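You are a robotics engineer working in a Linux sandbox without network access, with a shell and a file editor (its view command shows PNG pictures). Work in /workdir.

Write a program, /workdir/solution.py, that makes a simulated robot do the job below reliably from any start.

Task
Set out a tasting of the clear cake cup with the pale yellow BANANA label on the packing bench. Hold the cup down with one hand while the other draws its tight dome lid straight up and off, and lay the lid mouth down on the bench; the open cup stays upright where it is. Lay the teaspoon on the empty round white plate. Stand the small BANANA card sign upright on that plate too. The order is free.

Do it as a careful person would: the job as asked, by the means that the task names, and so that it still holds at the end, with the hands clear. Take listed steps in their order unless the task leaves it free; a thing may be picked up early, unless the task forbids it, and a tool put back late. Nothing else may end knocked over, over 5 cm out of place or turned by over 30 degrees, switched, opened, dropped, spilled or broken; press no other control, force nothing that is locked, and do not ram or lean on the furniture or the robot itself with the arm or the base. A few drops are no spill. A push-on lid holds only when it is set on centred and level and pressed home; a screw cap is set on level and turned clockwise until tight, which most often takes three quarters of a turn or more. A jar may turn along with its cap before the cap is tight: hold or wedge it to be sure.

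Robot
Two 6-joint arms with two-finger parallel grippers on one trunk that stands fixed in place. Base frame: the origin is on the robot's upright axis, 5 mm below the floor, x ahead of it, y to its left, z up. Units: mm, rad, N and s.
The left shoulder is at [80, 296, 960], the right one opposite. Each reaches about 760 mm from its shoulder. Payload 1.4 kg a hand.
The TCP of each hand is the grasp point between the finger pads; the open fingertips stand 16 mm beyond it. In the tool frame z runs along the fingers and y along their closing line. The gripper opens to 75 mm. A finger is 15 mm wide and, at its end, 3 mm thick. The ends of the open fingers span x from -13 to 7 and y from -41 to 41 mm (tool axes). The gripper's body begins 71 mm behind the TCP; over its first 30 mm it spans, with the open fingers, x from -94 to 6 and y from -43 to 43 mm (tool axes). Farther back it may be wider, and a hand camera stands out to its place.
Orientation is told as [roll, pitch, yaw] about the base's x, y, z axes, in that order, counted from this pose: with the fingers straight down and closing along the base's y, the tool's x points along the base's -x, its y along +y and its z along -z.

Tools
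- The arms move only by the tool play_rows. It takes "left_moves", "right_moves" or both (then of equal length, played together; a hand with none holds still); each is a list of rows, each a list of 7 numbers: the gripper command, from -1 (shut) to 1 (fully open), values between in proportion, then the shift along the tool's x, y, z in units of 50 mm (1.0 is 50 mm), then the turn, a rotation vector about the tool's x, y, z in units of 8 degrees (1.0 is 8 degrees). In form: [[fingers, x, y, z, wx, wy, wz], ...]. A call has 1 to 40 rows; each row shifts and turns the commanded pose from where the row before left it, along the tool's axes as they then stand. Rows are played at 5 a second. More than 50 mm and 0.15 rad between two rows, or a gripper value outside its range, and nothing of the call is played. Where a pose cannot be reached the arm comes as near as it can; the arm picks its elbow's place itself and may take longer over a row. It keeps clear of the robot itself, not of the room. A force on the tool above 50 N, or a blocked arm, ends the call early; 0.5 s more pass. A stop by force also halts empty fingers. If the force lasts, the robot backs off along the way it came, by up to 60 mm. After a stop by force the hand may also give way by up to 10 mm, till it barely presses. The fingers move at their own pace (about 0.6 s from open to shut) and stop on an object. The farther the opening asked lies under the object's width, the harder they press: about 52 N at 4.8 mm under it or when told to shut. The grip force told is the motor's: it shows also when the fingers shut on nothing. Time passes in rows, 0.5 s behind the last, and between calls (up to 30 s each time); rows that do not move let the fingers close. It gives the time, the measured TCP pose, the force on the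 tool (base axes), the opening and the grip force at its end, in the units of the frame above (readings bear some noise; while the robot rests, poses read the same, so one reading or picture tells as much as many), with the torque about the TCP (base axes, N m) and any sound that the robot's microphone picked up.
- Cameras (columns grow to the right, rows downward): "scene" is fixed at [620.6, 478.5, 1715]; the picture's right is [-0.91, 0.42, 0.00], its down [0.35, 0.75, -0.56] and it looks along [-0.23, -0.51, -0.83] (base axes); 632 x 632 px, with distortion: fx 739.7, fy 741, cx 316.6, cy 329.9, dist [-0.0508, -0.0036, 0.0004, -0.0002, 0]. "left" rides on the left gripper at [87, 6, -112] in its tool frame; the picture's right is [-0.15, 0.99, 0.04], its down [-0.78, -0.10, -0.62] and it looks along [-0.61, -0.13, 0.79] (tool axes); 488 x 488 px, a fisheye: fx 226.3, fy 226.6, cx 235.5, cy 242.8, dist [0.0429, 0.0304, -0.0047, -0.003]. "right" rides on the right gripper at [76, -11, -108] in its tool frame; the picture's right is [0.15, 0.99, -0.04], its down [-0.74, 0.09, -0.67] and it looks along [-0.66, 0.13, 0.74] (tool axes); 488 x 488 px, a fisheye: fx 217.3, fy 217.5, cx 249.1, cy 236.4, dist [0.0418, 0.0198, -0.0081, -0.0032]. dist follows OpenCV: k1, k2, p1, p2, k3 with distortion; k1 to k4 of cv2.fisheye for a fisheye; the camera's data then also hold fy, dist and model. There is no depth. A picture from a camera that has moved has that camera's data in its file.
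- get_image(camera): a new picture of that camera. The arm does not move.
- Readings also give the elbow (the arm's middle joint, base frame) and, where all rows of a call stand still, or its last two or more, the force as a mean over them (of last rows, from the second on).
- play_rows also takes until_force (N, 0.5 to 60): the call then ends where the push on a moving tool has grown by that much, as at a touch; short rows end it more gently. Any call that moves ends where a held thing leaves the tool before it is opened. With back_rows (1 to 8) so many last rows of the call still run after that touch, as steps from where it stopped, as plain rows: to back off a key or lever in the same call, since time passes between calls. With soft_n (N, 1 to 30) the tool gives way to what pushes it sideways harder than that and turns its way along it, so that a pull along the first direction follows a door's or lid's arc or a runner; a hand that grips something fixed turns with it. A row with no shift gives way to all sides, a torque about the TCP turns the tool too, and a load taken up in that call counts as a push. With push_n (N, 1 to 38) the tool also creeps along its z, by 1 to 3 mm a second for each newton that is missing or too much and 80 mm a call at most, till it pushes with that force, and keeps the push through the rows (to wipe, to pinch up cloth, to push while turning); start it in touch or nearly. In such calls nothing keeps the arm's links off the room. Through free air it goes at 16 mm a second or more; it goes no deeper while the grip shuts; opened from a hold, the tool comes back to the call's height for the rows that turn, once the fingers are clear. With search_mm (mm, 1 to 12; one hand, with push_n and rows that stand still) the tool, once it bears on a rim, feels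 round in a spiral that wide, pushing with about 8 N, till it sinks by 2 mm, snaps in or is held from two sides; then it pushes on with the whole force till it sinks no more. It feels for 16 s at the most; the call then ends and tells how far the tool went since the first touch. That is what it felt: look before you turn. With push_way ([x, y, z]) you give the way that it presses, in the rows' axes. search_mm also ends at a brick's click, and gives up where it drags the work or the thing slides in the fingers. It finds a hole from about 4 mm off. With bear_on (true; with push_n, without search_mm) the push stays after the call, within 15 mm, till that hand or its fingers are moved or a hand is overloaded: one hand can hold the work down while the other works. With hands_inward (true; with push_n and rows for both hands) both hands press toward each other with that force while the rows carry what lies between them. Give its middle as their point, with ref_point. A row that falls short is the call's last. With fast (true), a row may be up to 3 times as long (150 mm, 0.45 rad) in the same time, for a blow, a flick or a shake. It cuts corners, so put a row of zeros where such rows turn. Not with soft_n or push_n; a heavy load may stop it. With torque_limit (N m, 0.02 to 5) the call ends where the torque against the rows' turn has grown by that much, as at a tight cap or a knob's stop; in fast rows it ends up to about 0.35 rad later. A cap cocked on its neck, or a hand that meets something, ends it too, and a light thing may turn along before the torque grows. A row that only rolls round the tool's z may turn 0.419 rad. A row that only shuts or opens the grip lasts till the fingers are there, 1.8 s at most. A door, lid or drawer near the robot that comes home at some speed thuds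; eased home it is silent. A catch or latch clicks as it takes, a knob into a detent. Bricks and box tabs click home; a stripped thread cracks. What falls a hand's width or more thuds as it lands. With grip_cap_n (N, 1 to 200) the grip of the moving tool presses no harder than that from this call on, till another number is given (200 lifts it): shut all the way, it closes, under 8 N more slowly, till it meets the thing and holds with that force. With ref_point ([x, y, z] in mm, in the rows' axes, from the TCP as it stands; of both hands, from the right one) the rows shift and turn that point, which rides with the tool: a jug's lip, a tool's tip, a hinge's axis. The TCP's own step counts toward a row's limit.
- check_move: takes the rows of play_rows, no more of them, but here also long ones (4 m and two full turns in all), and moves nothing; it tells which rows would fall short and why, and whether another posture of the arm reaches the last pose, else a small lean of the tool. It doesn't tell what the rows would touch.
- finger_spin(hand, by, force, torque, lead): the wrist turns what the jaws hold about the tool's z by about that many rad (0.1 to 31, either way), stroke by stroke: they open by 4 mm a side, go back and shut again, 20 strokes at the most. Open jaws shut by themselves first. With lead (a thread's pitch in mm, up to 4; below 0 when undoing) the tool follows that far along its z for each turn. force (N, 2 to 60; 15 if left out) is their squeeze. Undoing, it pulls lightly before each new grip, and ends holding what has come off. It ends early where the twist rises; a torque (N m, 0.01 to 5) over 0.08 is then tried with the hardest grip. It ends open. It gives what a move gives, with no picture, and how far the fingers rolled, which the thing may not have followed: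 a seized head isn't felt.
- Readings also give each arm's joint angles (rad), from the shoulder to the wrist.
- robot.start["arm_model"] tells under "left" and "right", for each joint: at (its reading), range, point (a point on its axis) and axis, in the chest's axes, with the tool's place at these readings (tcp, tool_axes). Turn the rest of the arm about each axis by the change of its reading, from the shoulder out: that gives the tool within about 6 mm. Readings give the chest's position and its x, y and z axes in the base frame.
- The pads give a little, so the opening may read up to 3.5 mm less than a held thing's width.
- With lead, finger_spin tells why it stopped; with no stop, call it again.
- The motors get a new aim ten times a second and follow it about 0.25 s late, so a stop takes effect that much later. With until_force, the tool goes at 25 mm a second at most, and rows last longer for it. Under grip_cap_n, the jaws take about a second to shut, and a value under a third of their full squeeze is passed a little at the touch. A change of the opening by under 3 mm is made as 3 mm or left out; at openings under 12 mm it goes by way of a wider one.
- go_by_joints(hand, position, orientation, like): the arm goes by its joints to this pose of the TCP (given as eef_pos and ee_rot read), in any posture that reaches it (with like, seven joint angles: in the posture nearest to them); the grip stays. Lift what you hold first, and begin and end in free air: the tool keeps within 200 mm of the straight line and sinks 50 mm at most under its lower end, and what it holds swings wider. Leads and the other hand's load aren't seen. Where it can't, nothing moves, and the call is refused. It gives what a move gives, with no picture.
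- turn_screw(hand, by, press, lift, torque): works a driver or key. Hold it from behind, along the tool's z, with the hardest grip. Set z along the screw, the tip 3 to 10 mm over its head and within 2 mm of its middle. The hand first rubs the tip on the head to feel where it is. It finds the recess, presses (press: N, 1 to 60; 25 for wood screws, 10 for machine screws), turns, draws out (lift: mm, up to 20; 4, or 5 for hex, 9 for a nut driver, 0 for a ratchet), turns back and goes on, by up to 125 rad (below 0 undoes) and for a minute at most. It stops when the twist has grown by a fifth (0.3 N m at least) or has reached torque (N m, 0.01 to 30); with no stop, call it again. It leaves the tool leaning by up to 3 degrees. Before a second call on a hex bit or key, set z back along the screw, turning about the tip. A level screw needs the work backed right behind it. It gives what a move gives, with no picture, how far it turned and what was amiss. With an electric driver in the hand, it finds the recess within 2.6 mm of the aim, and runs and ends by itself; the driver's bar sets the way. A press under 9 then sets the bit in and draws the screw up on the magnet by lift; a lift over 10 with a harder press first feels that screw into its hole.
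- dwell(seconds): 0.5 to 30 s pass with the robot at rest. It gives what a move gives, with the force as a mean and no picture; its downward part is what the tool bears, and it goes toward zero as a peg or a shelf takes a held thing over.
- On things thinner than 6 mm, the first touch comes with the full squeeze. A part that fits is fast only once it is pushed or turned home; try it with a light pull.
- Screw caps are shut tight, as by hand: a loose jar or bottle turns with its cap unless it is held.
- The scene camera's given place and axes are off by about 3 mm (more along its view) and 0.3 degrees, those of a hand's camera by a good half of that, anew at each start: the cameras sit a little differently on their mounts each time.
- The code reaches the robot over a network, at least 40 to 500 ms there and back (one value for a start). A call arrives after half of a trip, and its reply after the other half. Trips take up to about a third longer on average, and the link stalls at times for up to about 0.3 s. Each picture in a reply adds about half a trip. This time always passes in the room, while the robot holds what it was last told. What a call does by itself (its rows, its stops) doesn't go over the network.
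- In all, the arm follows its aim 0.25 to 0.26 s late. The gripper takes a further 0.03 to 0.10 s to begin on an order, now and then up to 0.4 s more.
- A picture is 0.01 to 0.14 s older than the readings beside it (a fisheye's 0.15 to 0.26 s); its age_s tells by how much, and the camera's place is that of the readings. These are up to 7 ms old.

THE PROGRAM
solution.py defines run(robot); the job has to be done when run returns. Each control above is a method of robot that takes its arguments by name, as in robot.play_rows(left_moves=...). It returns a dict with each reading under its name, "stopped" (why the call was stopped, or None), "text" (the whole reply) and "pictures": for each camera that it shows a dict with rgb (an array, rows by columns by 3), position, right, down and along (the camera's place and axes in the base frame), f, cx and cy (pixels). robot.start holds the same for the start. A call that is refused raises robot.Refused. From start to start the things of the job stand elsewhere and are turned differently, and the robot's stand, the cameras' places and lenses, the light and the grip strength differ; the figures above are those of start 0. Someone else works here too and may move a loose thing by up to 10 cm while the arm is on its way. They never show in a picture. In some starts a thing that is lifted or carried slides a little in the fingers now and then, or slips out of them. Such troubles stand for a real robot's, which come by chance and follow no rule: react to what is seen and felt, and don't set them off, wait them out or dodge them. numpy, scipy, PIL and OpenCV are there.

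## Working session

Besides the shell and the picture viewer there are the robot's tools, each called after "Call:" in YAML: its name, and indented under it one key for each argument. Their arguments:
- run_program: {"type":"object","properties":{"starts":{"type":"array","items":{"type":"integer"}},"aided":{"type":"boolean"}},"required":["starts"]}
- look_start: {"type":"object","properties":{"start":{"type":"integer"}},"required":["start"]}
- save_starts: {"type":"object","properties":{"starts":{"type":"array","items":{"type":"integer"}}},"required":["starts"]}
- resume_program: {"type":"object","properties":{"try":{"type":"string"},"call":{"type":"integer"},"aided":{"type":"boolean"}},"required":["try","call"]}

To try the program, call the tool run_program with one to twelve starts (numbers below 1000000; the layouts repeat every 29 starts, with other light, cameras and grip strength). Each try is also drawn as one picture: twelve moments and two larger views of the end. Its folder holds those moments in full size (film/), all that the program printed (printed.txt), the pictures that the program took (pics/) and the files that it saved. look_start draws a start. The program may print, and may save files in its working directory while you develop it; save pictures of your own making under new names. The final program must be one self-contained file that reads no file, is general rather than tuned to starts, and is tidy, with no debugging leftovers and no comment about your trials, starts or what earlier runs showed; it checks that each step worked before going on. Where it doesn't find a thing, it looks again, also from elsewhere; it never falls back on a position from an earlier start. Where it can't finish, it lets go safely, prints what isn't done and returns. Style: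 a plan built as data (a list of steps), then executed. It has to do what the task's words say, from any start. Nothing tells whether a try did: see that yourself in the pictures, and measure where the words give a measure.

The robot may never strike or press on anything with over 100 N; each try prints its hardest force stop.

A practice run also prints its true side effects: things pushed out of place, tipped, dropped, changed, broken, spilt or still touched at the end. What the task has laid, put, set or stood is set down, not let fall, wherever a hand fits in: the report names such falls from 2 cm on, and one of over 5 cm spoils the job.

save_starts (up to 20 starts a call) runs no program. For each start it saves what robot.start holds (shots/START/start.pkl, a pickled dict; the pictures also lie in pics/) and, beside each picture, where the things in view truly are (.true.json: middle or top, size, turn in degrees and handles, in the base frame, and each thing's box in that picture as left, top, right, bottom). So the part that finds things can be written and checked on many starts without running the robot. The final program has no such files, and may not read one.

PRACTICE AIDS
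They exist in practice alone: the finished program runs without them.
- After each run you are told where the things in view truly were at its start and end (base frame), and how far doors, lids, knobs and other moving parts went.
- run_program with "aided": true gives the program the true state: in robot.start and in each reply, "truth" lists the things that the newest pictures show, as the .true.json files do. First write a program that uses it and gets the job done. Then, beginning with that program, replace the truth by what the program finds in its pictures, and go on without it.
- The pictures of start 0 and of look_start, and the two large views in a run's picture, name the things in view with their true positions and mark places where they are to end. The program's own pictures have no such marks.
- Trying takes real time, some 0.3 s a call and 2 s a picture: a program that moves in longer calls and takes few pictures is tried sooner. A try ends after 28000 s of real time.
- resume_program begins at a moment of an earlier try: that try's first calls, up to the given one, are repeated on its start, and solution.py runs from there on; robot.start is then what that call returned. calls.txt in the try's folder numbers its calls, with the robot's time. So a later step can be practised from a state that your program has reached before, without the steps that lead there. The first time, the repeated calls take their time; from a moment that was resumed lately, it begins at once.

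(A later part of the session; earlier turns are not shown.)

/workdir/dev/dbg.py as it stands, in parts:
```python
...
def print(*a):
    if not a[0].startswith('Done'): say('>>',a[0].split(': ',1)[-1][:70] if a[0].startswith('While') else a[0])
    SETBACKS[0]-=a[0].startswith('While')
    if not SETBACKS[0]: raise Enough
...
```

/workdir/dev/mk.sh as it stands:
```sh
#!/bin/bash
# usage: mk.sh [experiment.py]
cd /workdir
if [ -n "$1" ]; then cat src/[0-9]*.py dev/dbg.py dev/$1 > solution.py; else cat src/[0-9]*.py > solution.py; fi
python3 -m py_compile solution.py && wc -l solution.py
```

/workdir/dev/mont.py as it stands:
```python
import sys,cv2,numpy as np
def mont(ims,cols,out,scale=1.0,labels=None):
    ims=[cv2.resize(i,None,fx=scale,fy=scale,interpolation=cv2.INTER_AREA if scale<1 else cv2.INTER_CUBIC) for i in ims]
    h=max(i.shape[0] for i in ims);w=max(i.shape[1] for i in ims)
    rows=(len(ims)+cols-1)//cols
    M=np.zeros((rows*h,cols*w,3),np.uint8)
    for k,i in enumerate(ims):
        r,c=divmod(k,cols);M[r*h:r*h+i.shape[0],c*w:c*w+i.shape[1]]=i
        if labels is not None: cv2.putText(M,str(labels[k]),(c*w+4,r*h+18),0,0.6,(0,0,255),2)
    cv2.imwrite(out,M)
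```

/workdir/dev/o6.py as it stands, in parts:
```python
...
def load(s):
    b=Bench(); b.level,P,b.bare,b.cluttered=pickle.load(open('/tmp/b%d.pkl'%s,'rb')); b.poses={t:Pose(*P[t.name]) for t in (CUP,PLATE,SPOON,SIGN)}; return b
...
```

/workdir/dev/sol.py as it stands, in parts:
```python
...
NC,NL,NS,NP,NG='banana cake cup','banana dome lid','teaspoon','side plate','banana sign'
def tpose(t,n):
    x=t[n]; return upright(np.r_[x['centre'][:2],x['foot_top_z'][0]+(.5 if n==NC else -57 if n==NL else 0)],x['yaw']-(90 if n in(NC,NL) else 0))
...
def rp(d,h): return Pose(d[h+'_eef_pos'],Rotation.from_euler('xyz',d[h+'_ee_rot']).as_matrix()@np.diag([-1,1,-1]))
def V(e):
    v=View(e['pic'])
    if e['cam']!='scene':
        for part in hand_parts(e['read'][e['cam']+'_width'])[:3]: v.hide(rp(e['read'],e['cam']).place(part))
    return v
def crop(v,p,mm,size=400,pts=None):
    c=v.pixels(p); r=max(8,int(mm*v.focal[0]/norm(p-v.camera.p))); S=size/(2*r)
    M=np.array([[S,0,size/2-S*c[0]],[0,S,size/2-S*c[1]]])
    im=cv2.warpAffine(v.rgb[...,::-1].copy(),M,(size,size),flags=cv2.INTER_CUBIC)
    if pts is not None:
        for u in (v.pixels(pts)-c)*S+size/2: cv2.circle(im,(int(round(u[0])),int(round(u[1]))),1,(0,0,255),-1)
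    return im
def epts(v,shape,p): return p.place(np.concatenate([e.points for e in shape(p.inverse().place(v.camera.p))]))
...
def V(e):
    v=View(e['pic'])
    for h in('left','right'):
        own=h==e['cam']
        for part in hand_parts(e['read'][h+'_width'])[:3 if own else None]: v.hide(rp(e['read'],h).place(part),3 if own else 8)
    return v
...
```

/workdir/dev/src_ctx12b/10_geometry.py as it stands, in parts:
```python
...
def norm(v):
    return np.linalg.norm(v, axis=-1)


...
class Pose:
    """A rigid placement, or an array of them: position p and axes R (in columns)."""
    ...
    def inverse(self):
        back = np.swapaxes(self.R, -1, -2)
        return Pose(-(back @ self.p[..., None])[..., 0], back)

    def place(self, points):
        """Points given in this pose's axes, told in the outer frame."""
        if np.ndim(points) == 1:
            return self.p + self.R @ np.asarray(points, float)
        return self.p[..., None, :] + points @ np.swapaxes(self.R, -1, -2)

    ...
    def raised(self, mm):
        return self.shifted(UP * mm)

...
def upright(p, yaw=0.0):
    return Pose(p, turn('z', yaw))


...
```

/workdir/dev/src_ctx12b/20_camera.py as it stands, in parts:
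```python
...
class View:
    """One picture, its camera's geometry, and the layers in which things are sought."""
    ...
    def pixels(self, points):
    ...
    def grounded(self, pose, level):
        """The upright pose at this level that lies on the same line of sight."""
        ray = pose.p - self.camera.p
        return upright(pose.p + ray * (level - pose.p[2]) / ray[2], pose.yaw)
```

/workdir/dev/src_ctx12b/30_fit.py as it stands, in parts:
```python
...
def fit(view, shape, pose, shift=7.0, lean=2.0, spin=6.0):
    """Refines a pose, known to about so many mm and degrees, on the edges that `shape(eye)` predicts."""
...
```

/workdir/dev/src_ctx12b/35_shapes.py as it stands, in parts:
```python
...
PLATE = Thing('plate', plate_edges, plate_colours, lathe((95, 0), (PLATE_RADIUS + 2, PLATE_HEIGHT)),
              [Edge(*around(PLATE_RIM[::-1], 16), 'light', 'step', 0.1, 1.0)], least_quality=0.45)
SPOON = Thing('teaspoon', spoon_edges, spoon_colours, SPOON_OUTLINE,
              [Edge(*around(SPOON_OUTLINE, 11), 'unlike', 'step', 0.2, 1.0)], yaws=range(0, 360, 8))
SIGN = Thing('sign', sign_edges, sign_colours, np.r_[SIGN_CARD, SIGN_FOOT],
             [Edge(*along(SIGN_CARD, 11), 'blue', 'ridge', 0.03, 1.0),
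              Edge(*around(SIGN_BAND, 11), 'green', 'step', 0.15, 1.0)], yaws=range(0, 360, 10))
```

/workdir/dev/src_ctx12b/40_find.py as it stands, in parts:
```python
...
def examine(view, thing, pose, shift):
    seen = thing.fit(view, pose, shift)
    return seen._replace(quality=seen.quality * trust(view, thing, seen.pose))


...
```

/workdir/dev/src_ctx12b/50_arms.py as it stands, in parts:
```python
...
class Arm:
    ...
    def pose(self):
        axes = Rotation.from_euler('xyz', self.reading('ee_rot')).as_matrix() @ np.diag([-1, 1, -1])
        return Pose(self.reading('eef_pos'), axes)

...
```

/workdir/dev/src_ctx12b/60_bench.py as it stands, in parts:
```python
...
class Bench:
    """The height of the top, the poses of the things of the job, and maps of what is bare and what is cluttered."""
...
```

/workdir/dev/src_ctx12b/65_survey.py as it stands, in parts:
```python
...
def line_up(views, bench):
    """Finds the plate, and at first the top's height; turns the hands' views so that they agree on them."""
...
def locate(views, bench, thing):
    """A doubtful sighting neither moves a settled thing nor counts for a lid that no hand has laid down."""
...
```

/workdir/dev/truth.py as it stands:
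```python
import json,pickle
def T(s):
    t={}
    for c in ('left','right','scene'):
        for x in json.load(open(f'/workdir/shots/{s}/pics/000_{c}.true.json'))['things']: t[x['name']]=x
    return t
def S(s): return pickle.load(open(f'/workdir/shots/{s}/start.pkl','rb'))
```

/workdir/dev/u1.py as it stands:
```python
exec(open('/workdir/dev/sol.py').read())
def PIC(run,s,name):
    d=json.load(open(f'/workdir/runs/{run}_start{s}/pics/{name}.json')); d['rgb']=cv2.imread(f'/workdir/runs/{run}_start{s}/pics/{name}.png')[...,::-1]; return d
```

```bash
cd /workdir && cat src/30_fit.py; grep -n "def sign_edges" -A32 src/35_shapes.py; grep -n "^SIGN = " -A3 src/35_shapes.py
```

```text
# ---------------------------------------------------------------- fitting a shape's edges to a picture

# An edge shows in one layer as a 'step' (lighter inside), a 'border' (lighter on either side) or a 'ridge'.
Edge = namedtuple('Edge', 'points tangents layer kind contrast weight')
# Quality is the share of the shape's edges that the picture bears out beyond chance.
Sighting = namedtuple('Sighting', 'pose quality')


def lathe(*profile):
    return np.concatenate([radius * heading(np.arange(0, 360, 5)) + UP * z for radius, z in profile])


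def along(line, step):
    """Evenly spaced points on a polyline, and its tangents there."""
    lengths = np.r_[0, np.cumsum(norm(np.diff(line, axis=0)))]
    marks = np.arange(step / 2, lengths[-1], step) + np.array([[-step / 3], [0], [step / 3]])
    before, points, after = np.stack([np.interp(marks, lengths, axis) for axis in np.transpose(line)], -1)
    return points, unit(after - before)


def around(loop, step):
    return along(np.r_[loop, loop[:1]], step)


def flattened(points, eye):
    ahead = unit(UP * 30 - eye)
    across = unit(np.cross((0.01, 0.02, 1), ahead))
    seen = (points - eye) @ np.c_[across, np.cross(ahead, across), ahead]
    return (1000 * seen[:, :2] / np.maximum(seen[:, 2:], 1)).astype(np.float32)


def silhouette(solid, eye, step):
    return around(solid[cv2.convexHull(flattened(solid, eye), returnPoints=False)[:, 0]], step)


def beside(solid, eye, points, tangents):
    """The part of an edge that lies outside a convex solid's silhouette."""
    hull = cv2.convexHull(flattened(solid, eye))
    keep = np.array([cv2.pointPolygonTest(hull, spot.tolist(), True) < -8 for spot in flattened(points, eye)])
    return points[keep], tangents[keep]


def edge_peaks(view, edge, pixels, normals, span):
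    """How well the picture shows this kind of edge along each normal, in half pixels up to `span` either way."""
    lines = pixels[:, None] + np.arange(-span - 3, span + 3.1, 0.5)[:, None] * normals[:, None]
    sideways = (normals[:, ::-1] * (-1, 1))[:, None]
    values = np.mean([sample(view.layers[edge.layer], lines + k * sideways) for k in (-1.3, 0, 1.3)], 0)
    if edge.kind == 'ridge':
        signal = values[:, 5:-5] - np.maximum(values[:, :-10], values[:, 10:])
    else:
        signal = values[:, 3:-7] - values[:, 7:-3]
    signal = (np.abs(signal) if edge.kind == 'border' else signal) / edge.contrast
    middle = signal[:, 1:-1]
    peaks = (middle >= signal[:, :-2]) & (middle > signal[:, 2:]) & (middle > 0)
    return peaks * middle ** 2 / (1 + middle ** 2) * sample(view.unhidden, lines[:, 6:-6])


def widened(peaks, width):
    wide = peaks.copy()
    for k in range(1, min(int(2.5 * width) + 1, peaks.shape[1])):
        fade = np.exp(-0.5 * (k / width) ** 2)
        np.maximum(wide[:, k:], peaks[:, :-k] * fade, out=wide[:, k:])
        np.maximum(wide[:, :-k], peaks[:, k:] * fade, out=wide[:, :-k])
    wide[:, [0, -1]] = 0
    return wide


def pixel_spread(slopes, covariance):
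    return np.median(np.sqrt(np.sum(slopes @ covariance * slopes, 1)))


def best_change(peaks, weights, slopes, covariance, penalty):
    """Cross-entropy search for the small change of pose that lays the most edge points on peaks."""
    dice = np.random.default_rng(0)
    mean, (count, length) = np.zeros(6), peaks.shape
    for _ in range(14):
        table = widened(peaks, max(1.4, 0.7 * pixel_spread(slopes, covariance)))
        trials = mean + dice.standard_normal((500, 6)) @ np.linalg.cholesky(covariance).T
        trials[0] = mean
        columns = 2 * trials @ slopes.T + (length - 1) / 2
        support = sample(table, np.stack(np.broadcast_arrays(columns, np.arange(count)), -1))
        best = trials[np.argsort(penalty(trials) - support @ weights)[:50]]
        scatter = best - (0.6 * best.mean(0) + 0.4 * mean)
        mean, covariance = best.mean(0), scatter.T @ scatter / len(best) + 0.05 * covariance
    return mean, support[0] - table[:, [1, 2, -3, -2]].mean(1)


def fit(view, shape, pose, shift=7.0, lean=2.0, spin=6.0):
    """Refines a pose, known to about so many mm and degrees, on the edges that `shape(eye)` predicts."""
    sway = np.r_[np.cross(np.eye(3), pose.p - view.camera.p).T, np.eye(3)] * (0.04 if view.fisheye else 0.005)
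    prior = np.diag(np.r_[shift, shift, min(shift, 7), np.radians([lean, lean, spin])] ** 2) + sway @ sway.T
    stiffness, total = np.linalg.inv(prior), np.zeros(6)

    def penalty(changes):
        return 0.5 * np.sum((changes + total) @ stiffness * (changes + total), 1)

    for narrowing in (1, 0.3, 0.12):
        edges = shape(pose.inverse().place(view.camera.p))
        owner = np.repeat(np.arange(len(edges)), [len(edge.points) for edge in edges])
        points = pose.place(np.concatenate([edge.points for edge in edges]))
        tangents = np.concatenate([edge.tangents for edge in edges]) @ pose.R.T
        pixels = view.pixels(points)
        normals = unit(view.pixels(points + 0.1 * tangents) - pixels)[:, ::-1] * (1, -1)
        drift = np.sum((view.pixels(points + 0.1 * np.eye(3)[:, None]) - pixels) * normals, -1).T / 0.1
        slopes = np.c_[drift, np.cross(points - pose.p, drift)]
        span = int(np.clip(2.5 * narrowing * pixel_spread(slopes, prior), 8, 60))
        peaks = np.concatenate([edge_peaks(view, edges[k], pixels[owner == k], normals[owner == k], span)
                                for k in np.unique(owner)]).astype(np.float32)
        weights = np.array([edge.weight for edge in edges])[owner]
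        change, support = best_change(peaks, weights, slopes, prior * narrowing ** 2, penalty)
        pose = Pose(pose.p + change[:3], from_rotvec(change[3:]) @ pose.R)
        total += change
    shown = sample(view.unhidden, pixels)
    return Sighting(pose, support @ weights / max(shown @ weights, 0.5 * weights.sum()))
62:def sign_edges(eye):
63-    edges = [Edge(*along(SIGN_CARD[[0, 3]], 3), 'blue', 'border', 0.06, 0.7),
64-             Edge(*beside(SIGN_CARD, eye, *along(SIGN_FOOT, 3)), 'blue', 'border', 0.04, 0.7)]
65-    for a, b, weight in zip(SIGN_CARD, SIGN_CARD[1:], (0.7, 1.0, 0.7)):
66-        points, tangents = along(np.array([a, b]), 3)
67-        half = 1.9 * unit(np.cross(b - a, eye - a))
68-        both_sides = np.r_[points + half, points - half], np.r_[-tangents, tangents]
69-        edges.append(Edge(*both_sides, 'blue', 'step', 0.06, weight))
70-    if facing(eye) > 0.3:
71-        edges.append(Edge(*around(SIGN_BAND, 3), 'green', 'step', 0.2, 1.0))
72-    return edges
73-
74-
75-def surroundings(view, layer, pose):
76-    return np.median(view.at(view.layers[layer], pose.place(lathe((60, 0), (80, 0)))))
77-
78-
79-def stands_out(view, layer, pose, points, percentile=50):
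80-    """How much more of a layer these points of a thing show than its surroundings."""
81-    return np.percentile(view.at(view.layers[layer], pose.place(points)), percentile) - surroundings(view, layer, pose)
82-
83-
84-def ramp(value, low, high):
85-    return np.clip((value - low) / (high - low), 0, 1)
86-
87-
88-def label_scores(view, pose, turns):
89-    """For each further turn of the lid: how much the label's place looks like a light, lemon strip."""
90-    middle, tangents = along(LABEL, 1.5)
91-    poses = pose @ upright((0, 0, 0), turns)
92-    sight = unit(poses.inverse().place(view.camera.p)[:, None] - middle)
93-    frontal = np.abs(np.sum(np.cross(tangents, (0, 1, 0)) * sight, -1)) + 0.1
94-
176:SIGN = Thing('sign', sign_edges, sign_colours, np.r_[SIGN_CARD, SIGN_FOOT],
177-             [Edge(*along(SIGN_CARD, 11), 'blue', 'ridge', 0.03, 1.0),
178-              Edge(*around(SIGN_BAND, 11), 'green', 'step', 0.15, 1.0)], yaws=range(0, 360, 10))
```

```bash
cd /workdir && cat > dev/w5.py <<'EOF'
exec(open('/workdir/dev/sol.py').read())
import re
D=[]
for d in sorted(sum([glob.glob('/workdir/runs/'+a+'*/') for a in ('04','05','06','07','09')],[])):
    try: L=pickle.load(open(d+'log.pkl','rb')); T=open(d+'dbg.txt').read().split('\n')
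    except Exception: continue
    for i,l in enumerate(T):
        m=re.match(r'take (\d+) (sign) (\w+) cost (\d+) dn (\d+) spot \[(.*)\] (.*)',l)
        if not m or not any('release' in x for x in T[i+1:i+3]): continue
        n=int(m[1]); spot=upright(np.array(m[6].split(),float),float(m[7]))
        try: b=[e for e in L if 'bench' in e and e['n']<=n][-1]; a=[e for e in L if 'bench' in e and e['n']>n][0]
        except IndexError: continue
        pl=b['bench']['plate'][0]
        R=[x for x in L if n<x['n']<a['n'] and x['tag']=='set_down' and 'tracks' in x]
        if norm((spot.p-pl)[:2])>60 or len(R)<2: continue
        e=((tpose(a['truth'],NG).p-tpose(a['truth'],NP).p)-(spot.p-pl))@spot.R
        exp=Pose(*R[1]['tracks'][0][1])@(upright(pl).inverse()@spot).raised(25)
        H=rp(R[1]['read'],m[3])
        D.append(dict(d=d,e=e,exp=(exp.p,exp.R),view={k:R[1][k] for k in('pic','cam','read')},s=np.sign(-H.R[:,0]@spot.R[:,0])))
pickle.dump(D,open('/workdir/dev/inhand.pkl','wb'))
ims=[]
for x in D[-24::4]:
    v=V(x['view']); P=Pose(*x['exp']); s=SIGN.fit(v,P@Pose((x['e'][0],0,0)),3)
    im=v.rgb[...,::-1].copy()
    for u in v.pixels(epts(v,SIGN.shape,P@Pose((x['e'][0],0,0))))[::3]: cv2.circle(im,tuple(np.int32(u.round()).tolist()),1,(0,0,255),-1)
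    ims.append(im[0:330,130:370])
print(len(D)); mont(ims,6,'/workdir/dev/z.png')
EOF
python3 dev/w5.py
```

```text
64
```

View /workdir/dev/z.png

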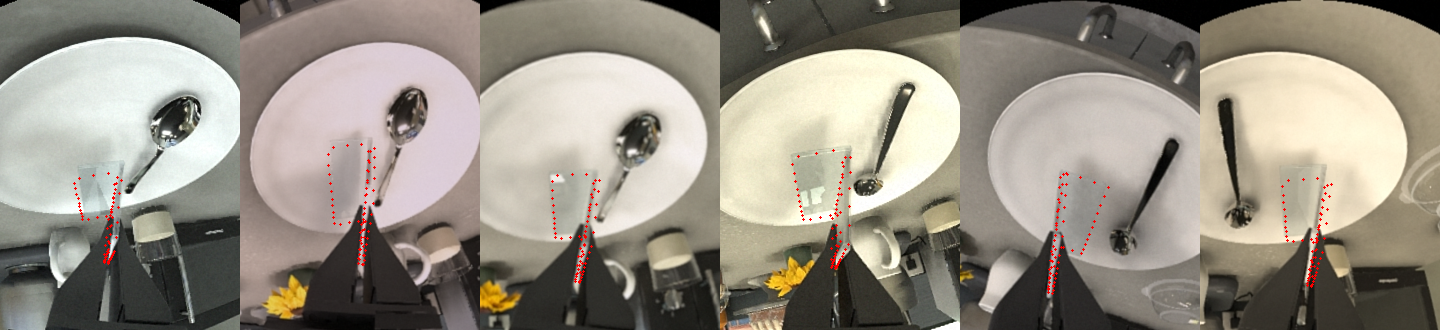

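```bash
cd /workdir && cat > dev/w6.py <<'EOF'
exec(open('/workdir/dev/u1.py').read())
ims=[]
for tri in ('266 268 271','303 305 308','356 358 361','402 404 407','442 444 447','484 486 489'):
    views=[View(PIC('093',247,a+'_'+c)) for a,c in zip(tri.split(),('scene','left','right'))]
    b=Bench(); line_up(views,b); b.poses[SPOON]=upright((559,-74,918),-35); b.poses[SIGN]=upright((545,-135,918),-23)
    locate(views,b,SPOON); locate(views,b,SIGN); P=b.poses[SIGN]; c=b.poses[PLATE].p
    print(c,'sign',P.inverse().place(c)[:2],round(P.yaw),int(norm((P.place(SIGN.solid)-c)[:,:2]).max()),SIGN in b.certain,'spoon',(b.poses[SPOON].p-c)[:2],round(b.poses[SPOON].yaw))
    ims.append(crop(views[0],c,110,250,P.place(SIGN.solid)))
mont(ims,6,'/workdir/dev/z.png')
EOF
python3 dev/w6.py
```

```text
[ 547.3 -103.1  905.3] sign [-12.8  33. ] -22 73 True spoon [13.9 27.8] -39
[ 547.9 -102.2  904.9] sign [ 7.5 58.2] -18 88 True spoon [14.8 26.7] -39
[ 549.8 -103.1  904.9] sign [-24.7  32.7] -15 83 False spoon [14.9 26.8] -38
[ 549.8 -103.1  904.9] sign [ 8.  57.2] -21 88 True spoon [15.  26.6] -38
[ 549.8 -103.2  905. ] sign [-11.6  33.8] -22 73 True spoon [14.9 26.7] -38
[ 549.9 -103.2  904.9] sign [ 4.2 60.2] -22 88 True spoon [15.3 26.3] -38
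```

View /workdir/dev/z.png

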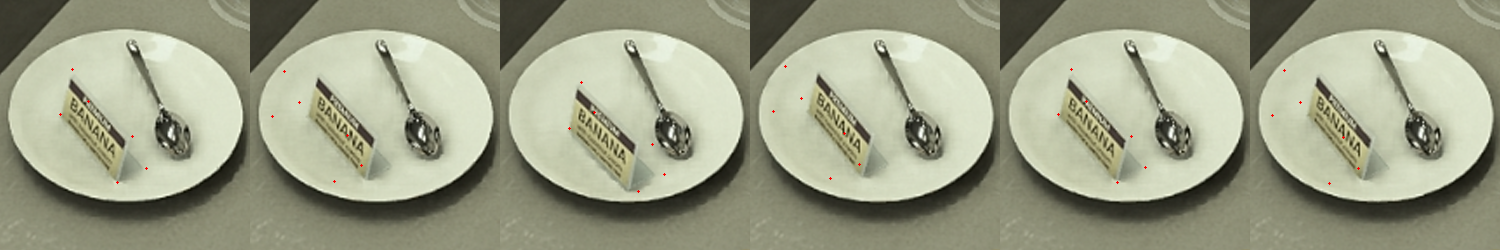

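```bash
cd /workdir && grep -n "def examine" -A12 src/40_find.py; grep -n "def grounded" -A8 src/20_camera.py; grep -n "def sign_colours" -A16 src/35_shapes.py; cat > dev/w7.py <<'EOF'
exec(open('/workdir/dev/u1.py').read())
ims=[]
for tri in ('266 268 271','303 305 308'):
    views=[View(PIC('093',247,a+'_'+c)) for a,c in zip(tri.split(),('scene','left','right'))]
    b=Bench(); line_up(views,b); c=b.poses[PLATE].p; P=upright((545,-135,914),-23)
    for v in views:
        s=examine(v,SIGN,P,7); f=SIGN.fit(v,P,7); pl=PLATE.fit(v,upright(c),7)
        print('%.2f %.2f'%(s.quality,f.quality),s.pose.p,v.grounded(s.pose,914).p,'plate',pl.pose.p,'%.2f'%pl.quality)
        ims.append(crop(v,c,110,250,epts(v,SIGN.shape,s.pose)[::3]))
mont(ims,6,'/workdir/dev/z.png')
EOF
python3 dev/w7.py
```

```text
66:def examine(view, thing, pose, shift):
67-    seen = thing.fit(view, pose, shift)
68-    return seen._replace(quality=seen.quality * trust(view, thing, seen.pose))
69-
70-
71-def search(view, thing, places):
72-    """Sightings of a thing that may stand at any of these places, the best first."""
73-    places = places[view.shows(places)]
74-    ring = view.cells(places[:, None] + lathe((75, 10))[::3])
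75-    calm = view.bare[ring].sum(1) / (view.unhidden[ring].sum(1) + 2)
76-    guesses = sorted(likely_poses(view, thing, places[calm > 0.25], np.minimum(calm[calm > 0.25], 1) ** 0.5),
77-                     key=lambda guess: -guess[0] * (trust(view, thing, guess[1]) + 0.1))
78-    return sorted((examine(view, thing, pose, 4) for _, pose in guesses[:10]), key=lambda seen: -seen.quality)
93:    def grounded(self, pose, level):
94-        """The upright pose at this level that lies on the same line of sight."""
95-        ray = pose.p - self.camera.p
96-        return upright(pose.p + ray * (level - pose.p[2]) / ray[2], pose.yaw)
137:def sign_colours(view, pose):
138-    """From the front the card is yellow under a dark band; from behind it is plain. Its rim is light."""
139-    def field(*heights):
140-        x, z = combinations(np.arange(-36, 37, 8), heights)
141-        return vector(x, (z - 50) * np.tan(np.radians(SIGN_LEAN)), z)
142-
143-    text = field(8, 16, 24, 32)
144-    yellow, body = stands_out(view, 'warm', pose, text, 65), stands_out(view, 'green', pose, text, 65)
145-    band, rim = stands_out(view, 'green', pose, field(40, 44), 30), stands_out(view, 'light', pose, field(50), 25)
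146-    front = facing(pose.inverse().place(view.camera.p))
147-    if front > 0.3:
148-        return ramp(yellow, 0.02, 0.1) * ramp(body - band, 0.15, 0.4)
149-    plain = ramp(yellow, 0.18, 0.04) * ramp(band, -0.6, -0.3) * ramp(stands_out(view, 'busy', pose, text), 1.4, 0.6)
150-    return ramp(rim, -0.5, -0.1) * (plain if front < 0 else 1)
151-
152-
153-@dataclass(eq=False)
0.32 0.32 [ 543.2 -134.2  908.7] [ 545.9 -138.2  914. ] plate [ 547.4 -103.2  905.5] 0.91
0.15 0.49 [ 540.8 -131.2  913.1] [ 540.1 -129.9  914. ] plate [ 547.2 -102.9  905.4] 0.83
0.19 0.31 [ 532.  -118.6  900.8] [ 520.6 -129.1  914. ] plate [ 547.3 -103.   905.3] 0.91
0.33 0.33 [ 541.1 -132.4  908. ] [ 544.2 -136.8  914. ] plate [ 548.1 -102.4  905.2] 0.91
0.16 0.51 [ 539.9 -131.7  911.3] [ 537.6 -127.6  914. ] plate [ 547.8 -101.9  905.1] 0.82
0.32 0.32 [ 531.6 -116.7  898.4] [ 518.2 -129.2  914. ] plate [ 547.9 -102.2  904.9] 0.88
```

View /workdir/dev/z.png

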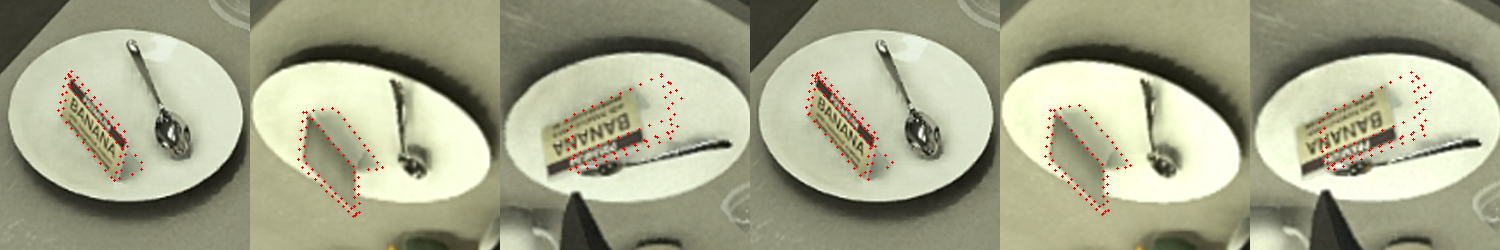

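```bash
cd /workdir && bash dev/mk.sh && cmp solution.py dev/solution_093.py && echo same; wc solution.py; awk 'length>120' solution.py | wc -l; grep -n -i -E "open\(|imwrite|\.save|pickle|truth|debug|trial|start [0-9]|run [0-9]" solution.py
```

```text
1659 solution.py
same
 1659  9086 76107 solution.py
0
391:        trials = mean + dice.standard_normal((500, 6)) @ np.linalg.cholesky(covariance).T
392:        trials[0] = mean
393:        columns = 2 * trials @ slopes.T + (length - 1) / 2
395:        best = trials[np.argsort(penalty(trials) - support @ weights)[:50]]
905:    def note_cup_open(self):
1445:        bench.note_cup_open()
1549:    bench.note_cup_open()
1613:def is_open(bench):
```

```bash
cd /workdir && wc -l src/*.py && cat src/00_head.py && cat src/90_plan.py
```

```text
   12 src/00_head.py
  203 src/10_geometry.py
   96 src/20_camera.py
  116 src/30_fit.py
  178 src/35_shapes.py
   78 src/40_find.py
  179 src/50_arms.py
   73 src/60_bench.py
  137 src/65_survey.py
  123 src/70_transfer.py
   89 src/75_handle.py
  101 src/80_lid.py
  213 src/85_open.py
   61 src/90_plan.py
 1659 total
"""Set out a tasting: spoon onto the plate, lid off the banana cake cup, sign onto the plate."""
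import re
from collections import namedtuple
from contextlib import suppress
from copy import copy
from dataclasses import dataclass
from functools import partial
from typing import Callable

import cv2
import numpy as np
from scipy.spatial.transform import Rotation


# ---------------------------------------------------------------- the plan

Step = namedtuple('Step', 'text things attempts action is_done')


def is_on_plate(thing, radius, bench):
    """Whether all of a thing is within this radius of the plate's middle."""
    if thing not in bench.poses:
        return False
    return norm((bench.poses[thing].place(thing.solid) - bench.poses[PLATE].p)[:, :2]).max() < radius


def is_open(bench):
    return bench.lid_is_off


def lid_is_laid(bench):
    return LID in bench.poses


PLAN = [
    Step('lay the teaspoon on the plate', {SPOON}, 8,
         partial(put_on_plate, SPOON), partial(is_on_plate, SPOON, PLATE_RADIUS + 15)),
    Step('draw the lid off the banana cake cup', {CUP, OPEN_CUP}, 4, open_cup, is_open),
    Step('lay the lid mouth down on the bench', {OPEN_CUP, LID}, 2, move_lid, lid_is_laid),
    Step('stand the sign on the plate', {SIGN}, 8,
         partial(put_on_plate, SIGN), partial(is_on_plate, SIGN, PLATE_FLAT_RADIUS)),
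]


def carry_out(step, body, bench):
    """Acts and looks in turn, till the step shows as done."""
    if not step.things & bench.certain and not step.is_done(bench):
        survey(body, bench, step.things)
    for attempt in range(step.attempts):
        if step.is_done(bench):
            return
        if not step.things & bench.poses.keys():
            print(f'Cannot {step.text}: it is not to be seen from any lookout.')
            return
        try:
            step.action(body, bench)
            survey(body, bench, step.things)
        except Setback as setback:
            print(f'While trying to {step.text}: {setback}.')
            let_go(body, bench)
            survey(body, bench, step.things, first=attempt % len(LOOKOUTS))


def run(robot):
    body, bench = Body(robot), Bench()
    for arm in body.arms:
        arm.follow([arm.command.raised(max(bench.level + CLUTTER_HEIGHT - arm.pose.p[2], 0))], 35)
    for step in PLAN:
        carry_out(step, body, bench)
        if step.is_done(bench):
            bench.settled |= step.things
    for step in PLAN:
        print(f'{"Done" if step.is_done(bench) else "NOT done"}: {step.text}.')
```

```bash
cd /workdir && cat src/50_arms.py src/60_bench.py src/65_survey.py
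```

```text
# ---------------------------------------------------------------- moving the arms

FULL_OPENING = 75.0
FULL_SQUEEZE = 200.0
ROWS_PER_CALL = 40
NO_LOAD = np.zeros((0, 3))


class Setback(Exception):
    """A step did not go as it should."""


class Slip(Setback):
    """What a hand held has left it."""


class Body:
    """The robot with its newest readings."""

    def __init__(self, robot):
        self.robot = robot
        self.readings = robot.start
        self.sounds = ''
        self.left, self.right = self.arms = Arm(self, 'left'), Arm(self, 'right')

    @property
    def heard_pop(self):
        return 'pop' in self.sounds

    def play(self, paths, **options):
        """Plays equally long lists of commanded poses, one for each arm that moves. Tells whether all were reached."""
        moves = {f'{arm.side}_moves': arm.rows(path) for arm, path in paths.items()}
        try:
            self.readings = self.robot.play_rows(**moves, **options)
        except self.robot.Refused as refusal:
            raise Setback(f'a move was refused: {refusal}') from refusal
        stopped, text = self.readings['stopped'], self.readings['text']
        self.sounds += str(self.readings.get('heard') or '')
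        last_row = re.search(r'hand out of reach.*?row (\d+)', text)
        for arm in self.arms:
            *_, before, last = [arm.command] * 2 + paths.get(arm, [])[:last_row and int(last_row[1])]
            short = re.search(arm.side + r' hand out of reach.*?short by ([\d.]+) mm', text)
            lacking = min(float(short[1]) / (norm(last.p - before.p) + 0.1), 1) if short else 0
            arm.command = arm.pose if stopped else last.toward(before, lacking)
            if stopped and 'left the tool' in stopped and f'({arm.side} hand)' in stopped:
                arm.load = NO_LOAD
        if stopped:
            raise (Slip if 'left the tool' in stopped else Setback)(f'a move was stopped: {stopped}')
        return not last_row

    def sweep(self, aims, rows):
        """Moves the arms' commanded poses together, in at least so many rows. Tells whether they got there."""
        aims = {arm: reachable(arm.side, aim) for arm, aim in aims.items()}
        rows = max(rows, 1 + int(np.max([np.divide(arm.command.gap(aim), (30, 6)) for arm, aim in aims.items()])))
        shares = np.arange(1, rows + 1) / rows
        return self.play({arm: [arm.command.toward(aim, share) for share in shares] for arm, aim in aims.items()})

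    def view(self, camera):
        view = View(self.robot.get_image(camera=camera)['pictures'][camera])
        for arm in self.arms:
            own = arm.side == camera
            for part in hand_parts(arm.width)[:3 if own else None]:
                view.hide(arm.pose.place(part), 3 if own else 8)
        return view


class Arm:
    def __init__(self, body, side):
        self.body, self.side = body, side
        self.command = self.pose
        self.opening = self.width
        self.load = NO_LOAD  # points on what it carries, in tool axes
        self.loaded_at = None

    def reading(self, name):
        return self.body.readings[f'{self.side}_{name}']

    @property
    def pose(self):
        axes = Rotation.from_euler('xyz', self.reading('ee_rot')).as_matrix() @ np.diag([-1, 1, -1])
        return Pose(self.reading('eef_pos'), axes)

    @property
    def width(self):
        return self.reading('width')

    def view(self):
        return self.body.view(self.side)

    def rows(self, path):
        fingers = float(np.clip(2 * self.opening / FULL_OPENING - 1, -1, 1))
        steps = [before.inverse() @ after for before, after in zip([self.command] + path, path)]
        return [[fingers, *(step.p / 50).tolist(), *(np.degrees(to_rotvec(step.R)) / 8).tolist()] for step in steps]

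    def follow(self, way, pace):
        """Moves the commanded pose through the given ones, by at most `pace` mm a row."""
        way = [self.command] + [reachable(self.side, pose) for pose in way]
        gaps = np.array([a.gap(b) for a, b in zip(way, way[1:])])
        marks = np.r_[0, np.cumsum(np.maximum(gaps[:, 0] / pace, gaps[:, 1] / min(7.5, pace / 2)) + 1e-6)]
        stops = np.interp(np.linspace(0, marks[-1], int(np.ceil(marks[-1])) + 1)[1:], marks, np.arange(len(way)))
        legs = np.minimum(stops.astype(int), len(way) - 2)
        path = [way[leg].toward(way[leg + 1], stop - leg) for leg, stop in zip(legs, stops)]
        for first in range(0, len(path), ROWS_PER_CALL):
            self.body.play({self: path[first:first + ROWS_PER_CALL]})

    def glide(self, target, pace=10.0):
        """Goes straight to a pose, allowing for the lag that the joints have now."""
        aim = Pose(self.command.p + target.p - self.pose.p, target.R @ self.pose.R.T @ self.command.R)
        self.follow([aim], pace)

    def reach(self, target, within=1.5, pace=10.0, nudges=8):
        """Goes to a pose and nudges the sticking joints till the readings show it there (mm and degrees)."""
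        if slack(self.side, target) < -40:
            raise Setback(f'a place is beyond the {self.side} arm')
        if max(self.pose.gap(target)) > 8:
            self.glide(target, pace)
        per_degree = np.radians([1, 1, 1, *np.degrees([1, 1, 1])])[:, None]
        for _ in range(nudges):
            if max(self.pose.gap(target)) < within or norm(self.reading('wrist_force')) > 20:
                break
            if norm(self.command.p - self.pose.p) > 45:
                self.follow([self.pose], pace)
                raise Setback(f'something is in the way of the {self.side} hand')
            joints = within_limits(joints_for(self.side, self.command))
            slopes = jacobian(self.side, joints) * per_degree
            miss = np.r_[target.p - self.pose.p, np.degrees(to_rotvec(target.R @ self.pose.R.T))]
            nudge = np.linalg.solve(slopes.T @ slopes + 0.25 * np.eye(6), slopes.T @ miss)
            self.follow([tool_pose(self.side, within_limits(joints + 0.85 * nudge))], pace)

    def travel(self, target, floor, pace=35.0):
        """Swings to a pose by the joints, raised at the shoulder so that hand and load pass above `floor(points)`."""
        ends = [within_limits(joints_for(self.side, pose)) for pose in (self.command, target)]
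        joints = np.linspace(*ends, 25)
        lifts = np.arange(40.0)[:, None] * np.array([0, -1, 0, 0, 0, 0])
        points = tool_pose(self.side, joints[:, None] + lifts).place(np.r_[hand_points(self.width), self.load])
        needed = np.argmax(np.all(points[..., 2] >= floor(points), -1), 1)
        arch = np.minimum(np.maximum.accumulate(needed), np.maximum.accumulate(needed[::-1])[::-1])
        joints = joints + lifts[arch]
        joints = np.r_[np.linspace(ends[0], joints[0], 6), joints, np.linspace(joints[-1], ends[1], 6)]
        self.follow([tool_pose(self.side, q) for q in joints], pace)

    def touch_down(self, target):
        """Lowers the hand toward a pose, and a little beyond if need be, till it stops sinking."""
        heights = [self.pose.p[2]]
        while len(heights) < 18 and heights[-1] > target.p[2] - 25:
            drift = np.clip(0.4 * (target.p - self.pose.p), -1, 1)
            self.follow([self.command.shifted((drift[0], drift[1], -3.5))], 3.5)
            heights.append(self.pose.p[2])
            slack_taken_up = heights[0] - heights[-1] > 4 or len(heights) > 7
            if slack_taken_up and len(heights) > 2 and heights[-3] - heights[-1] < 2:
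                return

    def ease_off(self):
        """Raises the aim till the hand no longer bears down on what it holds."""
        height = self.pose.p[2]
        for _ in range(8):
            if self.pose.p[2] < height + 1.5:
                self.budge(4 * UP)

    def grip(self, opening, squeeze=FULL_SQUEEZE):
        self.opening = opening
        with suppress(Slip):
            self.body.play({self: [self.command] * 2}, grip_cap_n=squeeze)

    def open_wide(self):
        """A small change of the opening may be left out; it is then ordered anew, by way of a feeble grip."""
        self.grip(FULL_OPENING)
        for _ in range(5):
            if self.reading('grip_force') > 1:
                self.grip(0, 1)
                self.grip(FULL_OPENING, 1)

    def carry(self, thing, held):
        self.load, self.loaded_at = held.inverse().place(thing.solid[::1 + len(thing.solid) // 40]), self.pose

    def budge(self, shift, pace=5.0):
        self.follow([self.command.shifted(shift)], pace)


# ---------------------------------------------------------------- what is known of the bench

MAP_CORNER, MAP_SHAPE, CELL = np.array([200.0, -750.0]), (110, 225), 6.0
USUAL_LEVEL, CLUTTER_HEIGHT = 900.0, 110.0


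def map_cells(points):
    cells = np.clip(((points[..., :2] - MAP_CORNER) / CELL).round(), 0, np.array(MAP_SHAPE) - 1).astype(np.int32)
    return cells[..., 0], cells[..., 1]


def footprint(points):
    hull = cv2.convexHull(np.stack(map_cells(points)[::-1], -1))
    return cv2.fillConvexPoly(np.zeros(MAP_SHAPE, np.float32), hull, 1)


class Bench:
    """The height of the top, the poses of the things of the job, and maps of what is bare and what is cluttered."""

    def __init__(self):
        self.level = USUAL_LEVEL
        self.poses = {}
        self.certain = set()  # things that showed well in the newest survey
        self.settled = set()  # things that have been seen where they are to end
        self.lid_is_off = False
        self.cup_home = None
        self.spent_views = []  # where a hand's camera stood for grasps that came to nothing
        self.bare = np.zeros(MAP_SHAPE, np.float32)
        self.cluttered = np.zeros(MAP_SHAPE, np.float32)

    @property
    def places(self):
        x, y = np.indices(MAP_SHAPE) * CELL + MAP_CORNER[:, None, None]
        return vector(x, y, self.level)

    def places_in_reach(self):
        places = self.places
        nearest = np.min([norm(places - shoulder) for shoulder in SHOULDER.values()], 0)
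        return places[(nearest < 720) & (places[..., 0] > 280)]

    def note_cup_open(self):
        self.lid_is_off, self.poses[OPEN_CUP] = True, self.poses.pop(CUP)

    def over_plate(self, points):
        return norm((points - self.poses[PLATE].p)[..., :2]) < PLATE_RADIUS

    def solids(self, ignored=()):
        return [pose.place(thing.solid) for thing, pose in self.poses.items() if thing not in ignored]

    def skyline(self, margin, ignored=()):
        """A function that tells the height of whatever stands within `margin` of points, over the top."""
        heights = CLUTTER_HEIGHT * self.cluttered
        for solid in self.solids(ignored):
            heights = np.maximum(heights, footprint(solid) * (solid[:, 2].max() - self.level))
        heights = cv2.dilate(heights, disc(margin / CELL))
        return lambda points: heights[map_cells(points)]

    def high_road(self, points):
        return self.level + CLUTTER_HEIGHT

    def low_road(self, points):
        return self.level + 40 + self.skyline(25)(points)

    def crowding(self, points, ignored=()):
        """A cost for each set of points that grows as they come near other things."""
        cost = 0
        for margin, weight in ((0, 80), (12, 40), (24, 15), (36, 5)):
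            heights = self.skyline(margin, ignored)(points)
            depth = np.where(heights > 0, self.level + heights + margin / 2 - points[..., 2], 0)
            cost = cost + weight * ramp(depth.max(-1), 0, 10)
        return cost


# ---------------------------------------------------------------- surveying the bench

SURE, LIKELY, CHANCE = 0.3, 0.15, 0.08
# For the left and the right hand: where they wait out of the scene camera's way, and from where they look.
PARKED = {'left': Pose((380, 330, 1130), pointing(-20, 57)), 'right': Pose((380, -330, 1130), pointing(20, 57))}
LOOKOUTS = [(Pose((465, 170, 1075), pointing(-15, 64)), Pose((445, -270, 1075), pointing(15, 64))),
            (Pose((520, 290, 1090), pointing(-35, 68)), Pose((500, -170, 1090), pointing(-15, 68))),
            (Pose((430, 90, 1060), pointing(10, 60)), Pose((480, -400, 1060), pointing(45, 64)))]


def look_around(body, bench, lookouts):
    for arm in body.arms:
        arm.opening = FULL_OPENING
        arm.travel(PARKED[arm.side], bench.high_road)
    views = [body.view('scene')]
    for arm, pose in zip(body.arms, lookouts):
        arm.travel(pose, bench.high_road)
        views.append(arm.view())
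        arm.travel(PARKED[arm.side], bench.high_road)
    return views


def line_up(views, bench):
    """Finds the plate, and at first the top's height; turns the hands' views so that they agree on them."""
    plates = {view: seen for view in views for seen in search(view, PLATE, bench.places_in_reach())[:1]
              if seen.quality > PLATE.least_quality}
    if not plates:
        raise Setback('the plate is not to be seen')
    best = max(plates, key=lambda view: plates[view].quality - 0.25 * view.fisheye)
    if PLATE not in bench.poses:
        bench.level = plates[best].pose.p[2]
    middle = best.grounded(plates[best].pose, bench.level).p
    bench.poses[PLATE] = upright(middle)
    for view in views:
        pose, quality = plates.get(view) or examine(view, PLATE, PLATE.fit(view, upright(middle), 7).pose, 7)
        if quality > PLATE.least_quality:
            eye, normal = view.camera.p, pose.R[:, 2] if view.fisheye else UP
            swing, _ = Rotation.align_vectors([unit(middle - eye), UP], [unit(pose.p - eye), normal])
            view.camera = Pose(middle + swing.apply(eye - pose.p), swing.as_matrix() @ view.camera.R)


def stage(view, bench, on_plate):
    """A view confined to the top or to the plate, with the known things on it masked, and the places there."""
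    places = bench.places_in_reach()
    places = places[bench.over_plate(places) == on_plate]
    view = view.without(bench.solids([PLATE] if on_plate else []))
    places = places[view.shows(places)]
    abreast = np.abs(places[:, 0] - bench.poses[PLATE].p[0] + 15) < 40
    return confined(view, places[abreast | on_plate]), places


def chart(views, bench):
    """Maps the bare top, and as clutter whatever else lies behind its front edge, bar the things of the job."""
    known = sum(cv2.dilate(footprint(solid), disc(5)) for solid in bench.solids())
    bare, seen, shaded = np.zeros((3, *MAP_SHAPE), bool)
    for view in views:
        in_sight = view.without(bench.solids()).shows(bench.places, 0)
        bare |= in_sight & (view.at(stage(view, bench, False)[0].bare, bench.places) > 0)
        seen |= in_sight
        shaded |= view.shows(bench.places, 0) & ~in_sight
    bench.bare = np.where(seen, bare, bench.bare)
    others = np.maximum.accumulate(bench.bare) * (bench.bare + known + (shaded & ~seen) == 0)
    bench.cluttered = cv2.morphologyEx(others, cv2.MORPH_OPEN, disc(4))


def resting_level(bench, thing, places):
    return bench.level + PLATE_FLOOR * bench.over_plate(places) - LID_MOUTH * (thing is LID)


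def confirm(views, bench, thing, pose):
    """The sum of what all views bear out of a thing at about this pose, and its pose in the best of them."""
    found, level = [Sighting(pose, 0.0)], resting_level(bench, thing, pose.p)
    for view in views:
        if view.shows(pose.place(thing.solid.mean(0)), 0):
            seen = examine(view, thing, pose, 7)
            found.append(Sighting(view.grounded(seen.pose, level), max(seen.quality - CHANCE, 0)))
    return Sighting(max(found, key=lambda seen: seen.quality).pose, sum(seen.quality for seen in found))


def lead(found):
    """The best sighting's pose, and how far it is ahead of those that disagree with it."""
    best = max(found, key=lambda seen: seen.quality, default=Sighting(None, 0))
    if best.quality < LIKELY:
        return None, 0
    rivals = [seen.quality for seen in found if max(seen.pose.gap(best.pose)) > 25]
    return best.pose, best.quality - 0.8 * max(rivals, default=0)


def sightings(views, bench, thing):
    """Where a thing shows: where it was last, or else anywhere on the top or the plate in the three newest views."""
    last = bench.poses.pop(thing, None)
    stages = {on_plate: [stage(view, bench, on_plate) for view in views] for on_plate in (False, True)}

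    def both_ways(pose):
        staged = [view for view, _ in stages[bench.over_plate(pose.p)]]
        return [confirm(staged, bench, thing, pose @ upright((0, 0, 0), yaw)) for yaw in (0, 180)[:1 + (thing is SIGN)]]

    found = both_ways(last) if last else []
    found[:1] = [seen._replace(quality=1.3 * seen.quality + 0.05) for seen in found[:1]]
    if lead(found)[1] < SURE:
        for view, places in stages[False][:3] + stages[True][:3]:
            places[:, 2] = resting_level(bench, thing, places)
            for seen in search(view, thing, places)[:3]:
                pose = view.grounded(seen.pose, resting_level(bench, thing, seen.pose.p))
                if seen.quality > CHANCE and all(max(pose.gap(other.pose)) > 6 for other in found):
                    found += both_ways(pose)
    return found


def locate(views, bench, thing):
    """A doubtful sighting neither moves a settled thing nor counts for a lid that no hand has laid down."""
    last = bench.poses.get(thing)
    pose, certainty = lead(sightings(views, bench, thing))
    if certainty >= SURE:
        bench.certain.add(thing)
    elif thing in bench.settled or (thing is LID and not last):
        pose = last
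    if pose:
        bench.poses[thing] = turned_to_label(views, pose) if thing is CUP else pose


def survey(body, bench, wanted, first=0):
    """Brings what is known of the bench up to date, from further lookouts till one of the wanted things shows well."""
    views, bench.certain = [], set()
    for lookouts in LOOKOUTS[first:] + LOOKOUTS[:first]:
        with suppress(Setback):
            newest = look_around(body, bench, lookouts)
            line_up(newest, bench)
            views = newest + [view for view in views if view.fisheye]
            for thing in (*((OPEN_CUP, LID) if bench.lid_is_off else (CUP,)), SPOON, SIGN):
                if thing not in bench.certain:
                    locate(views, bench, thing)
            chart(views, bench)
        if bench.certain & wanted:
            return
```

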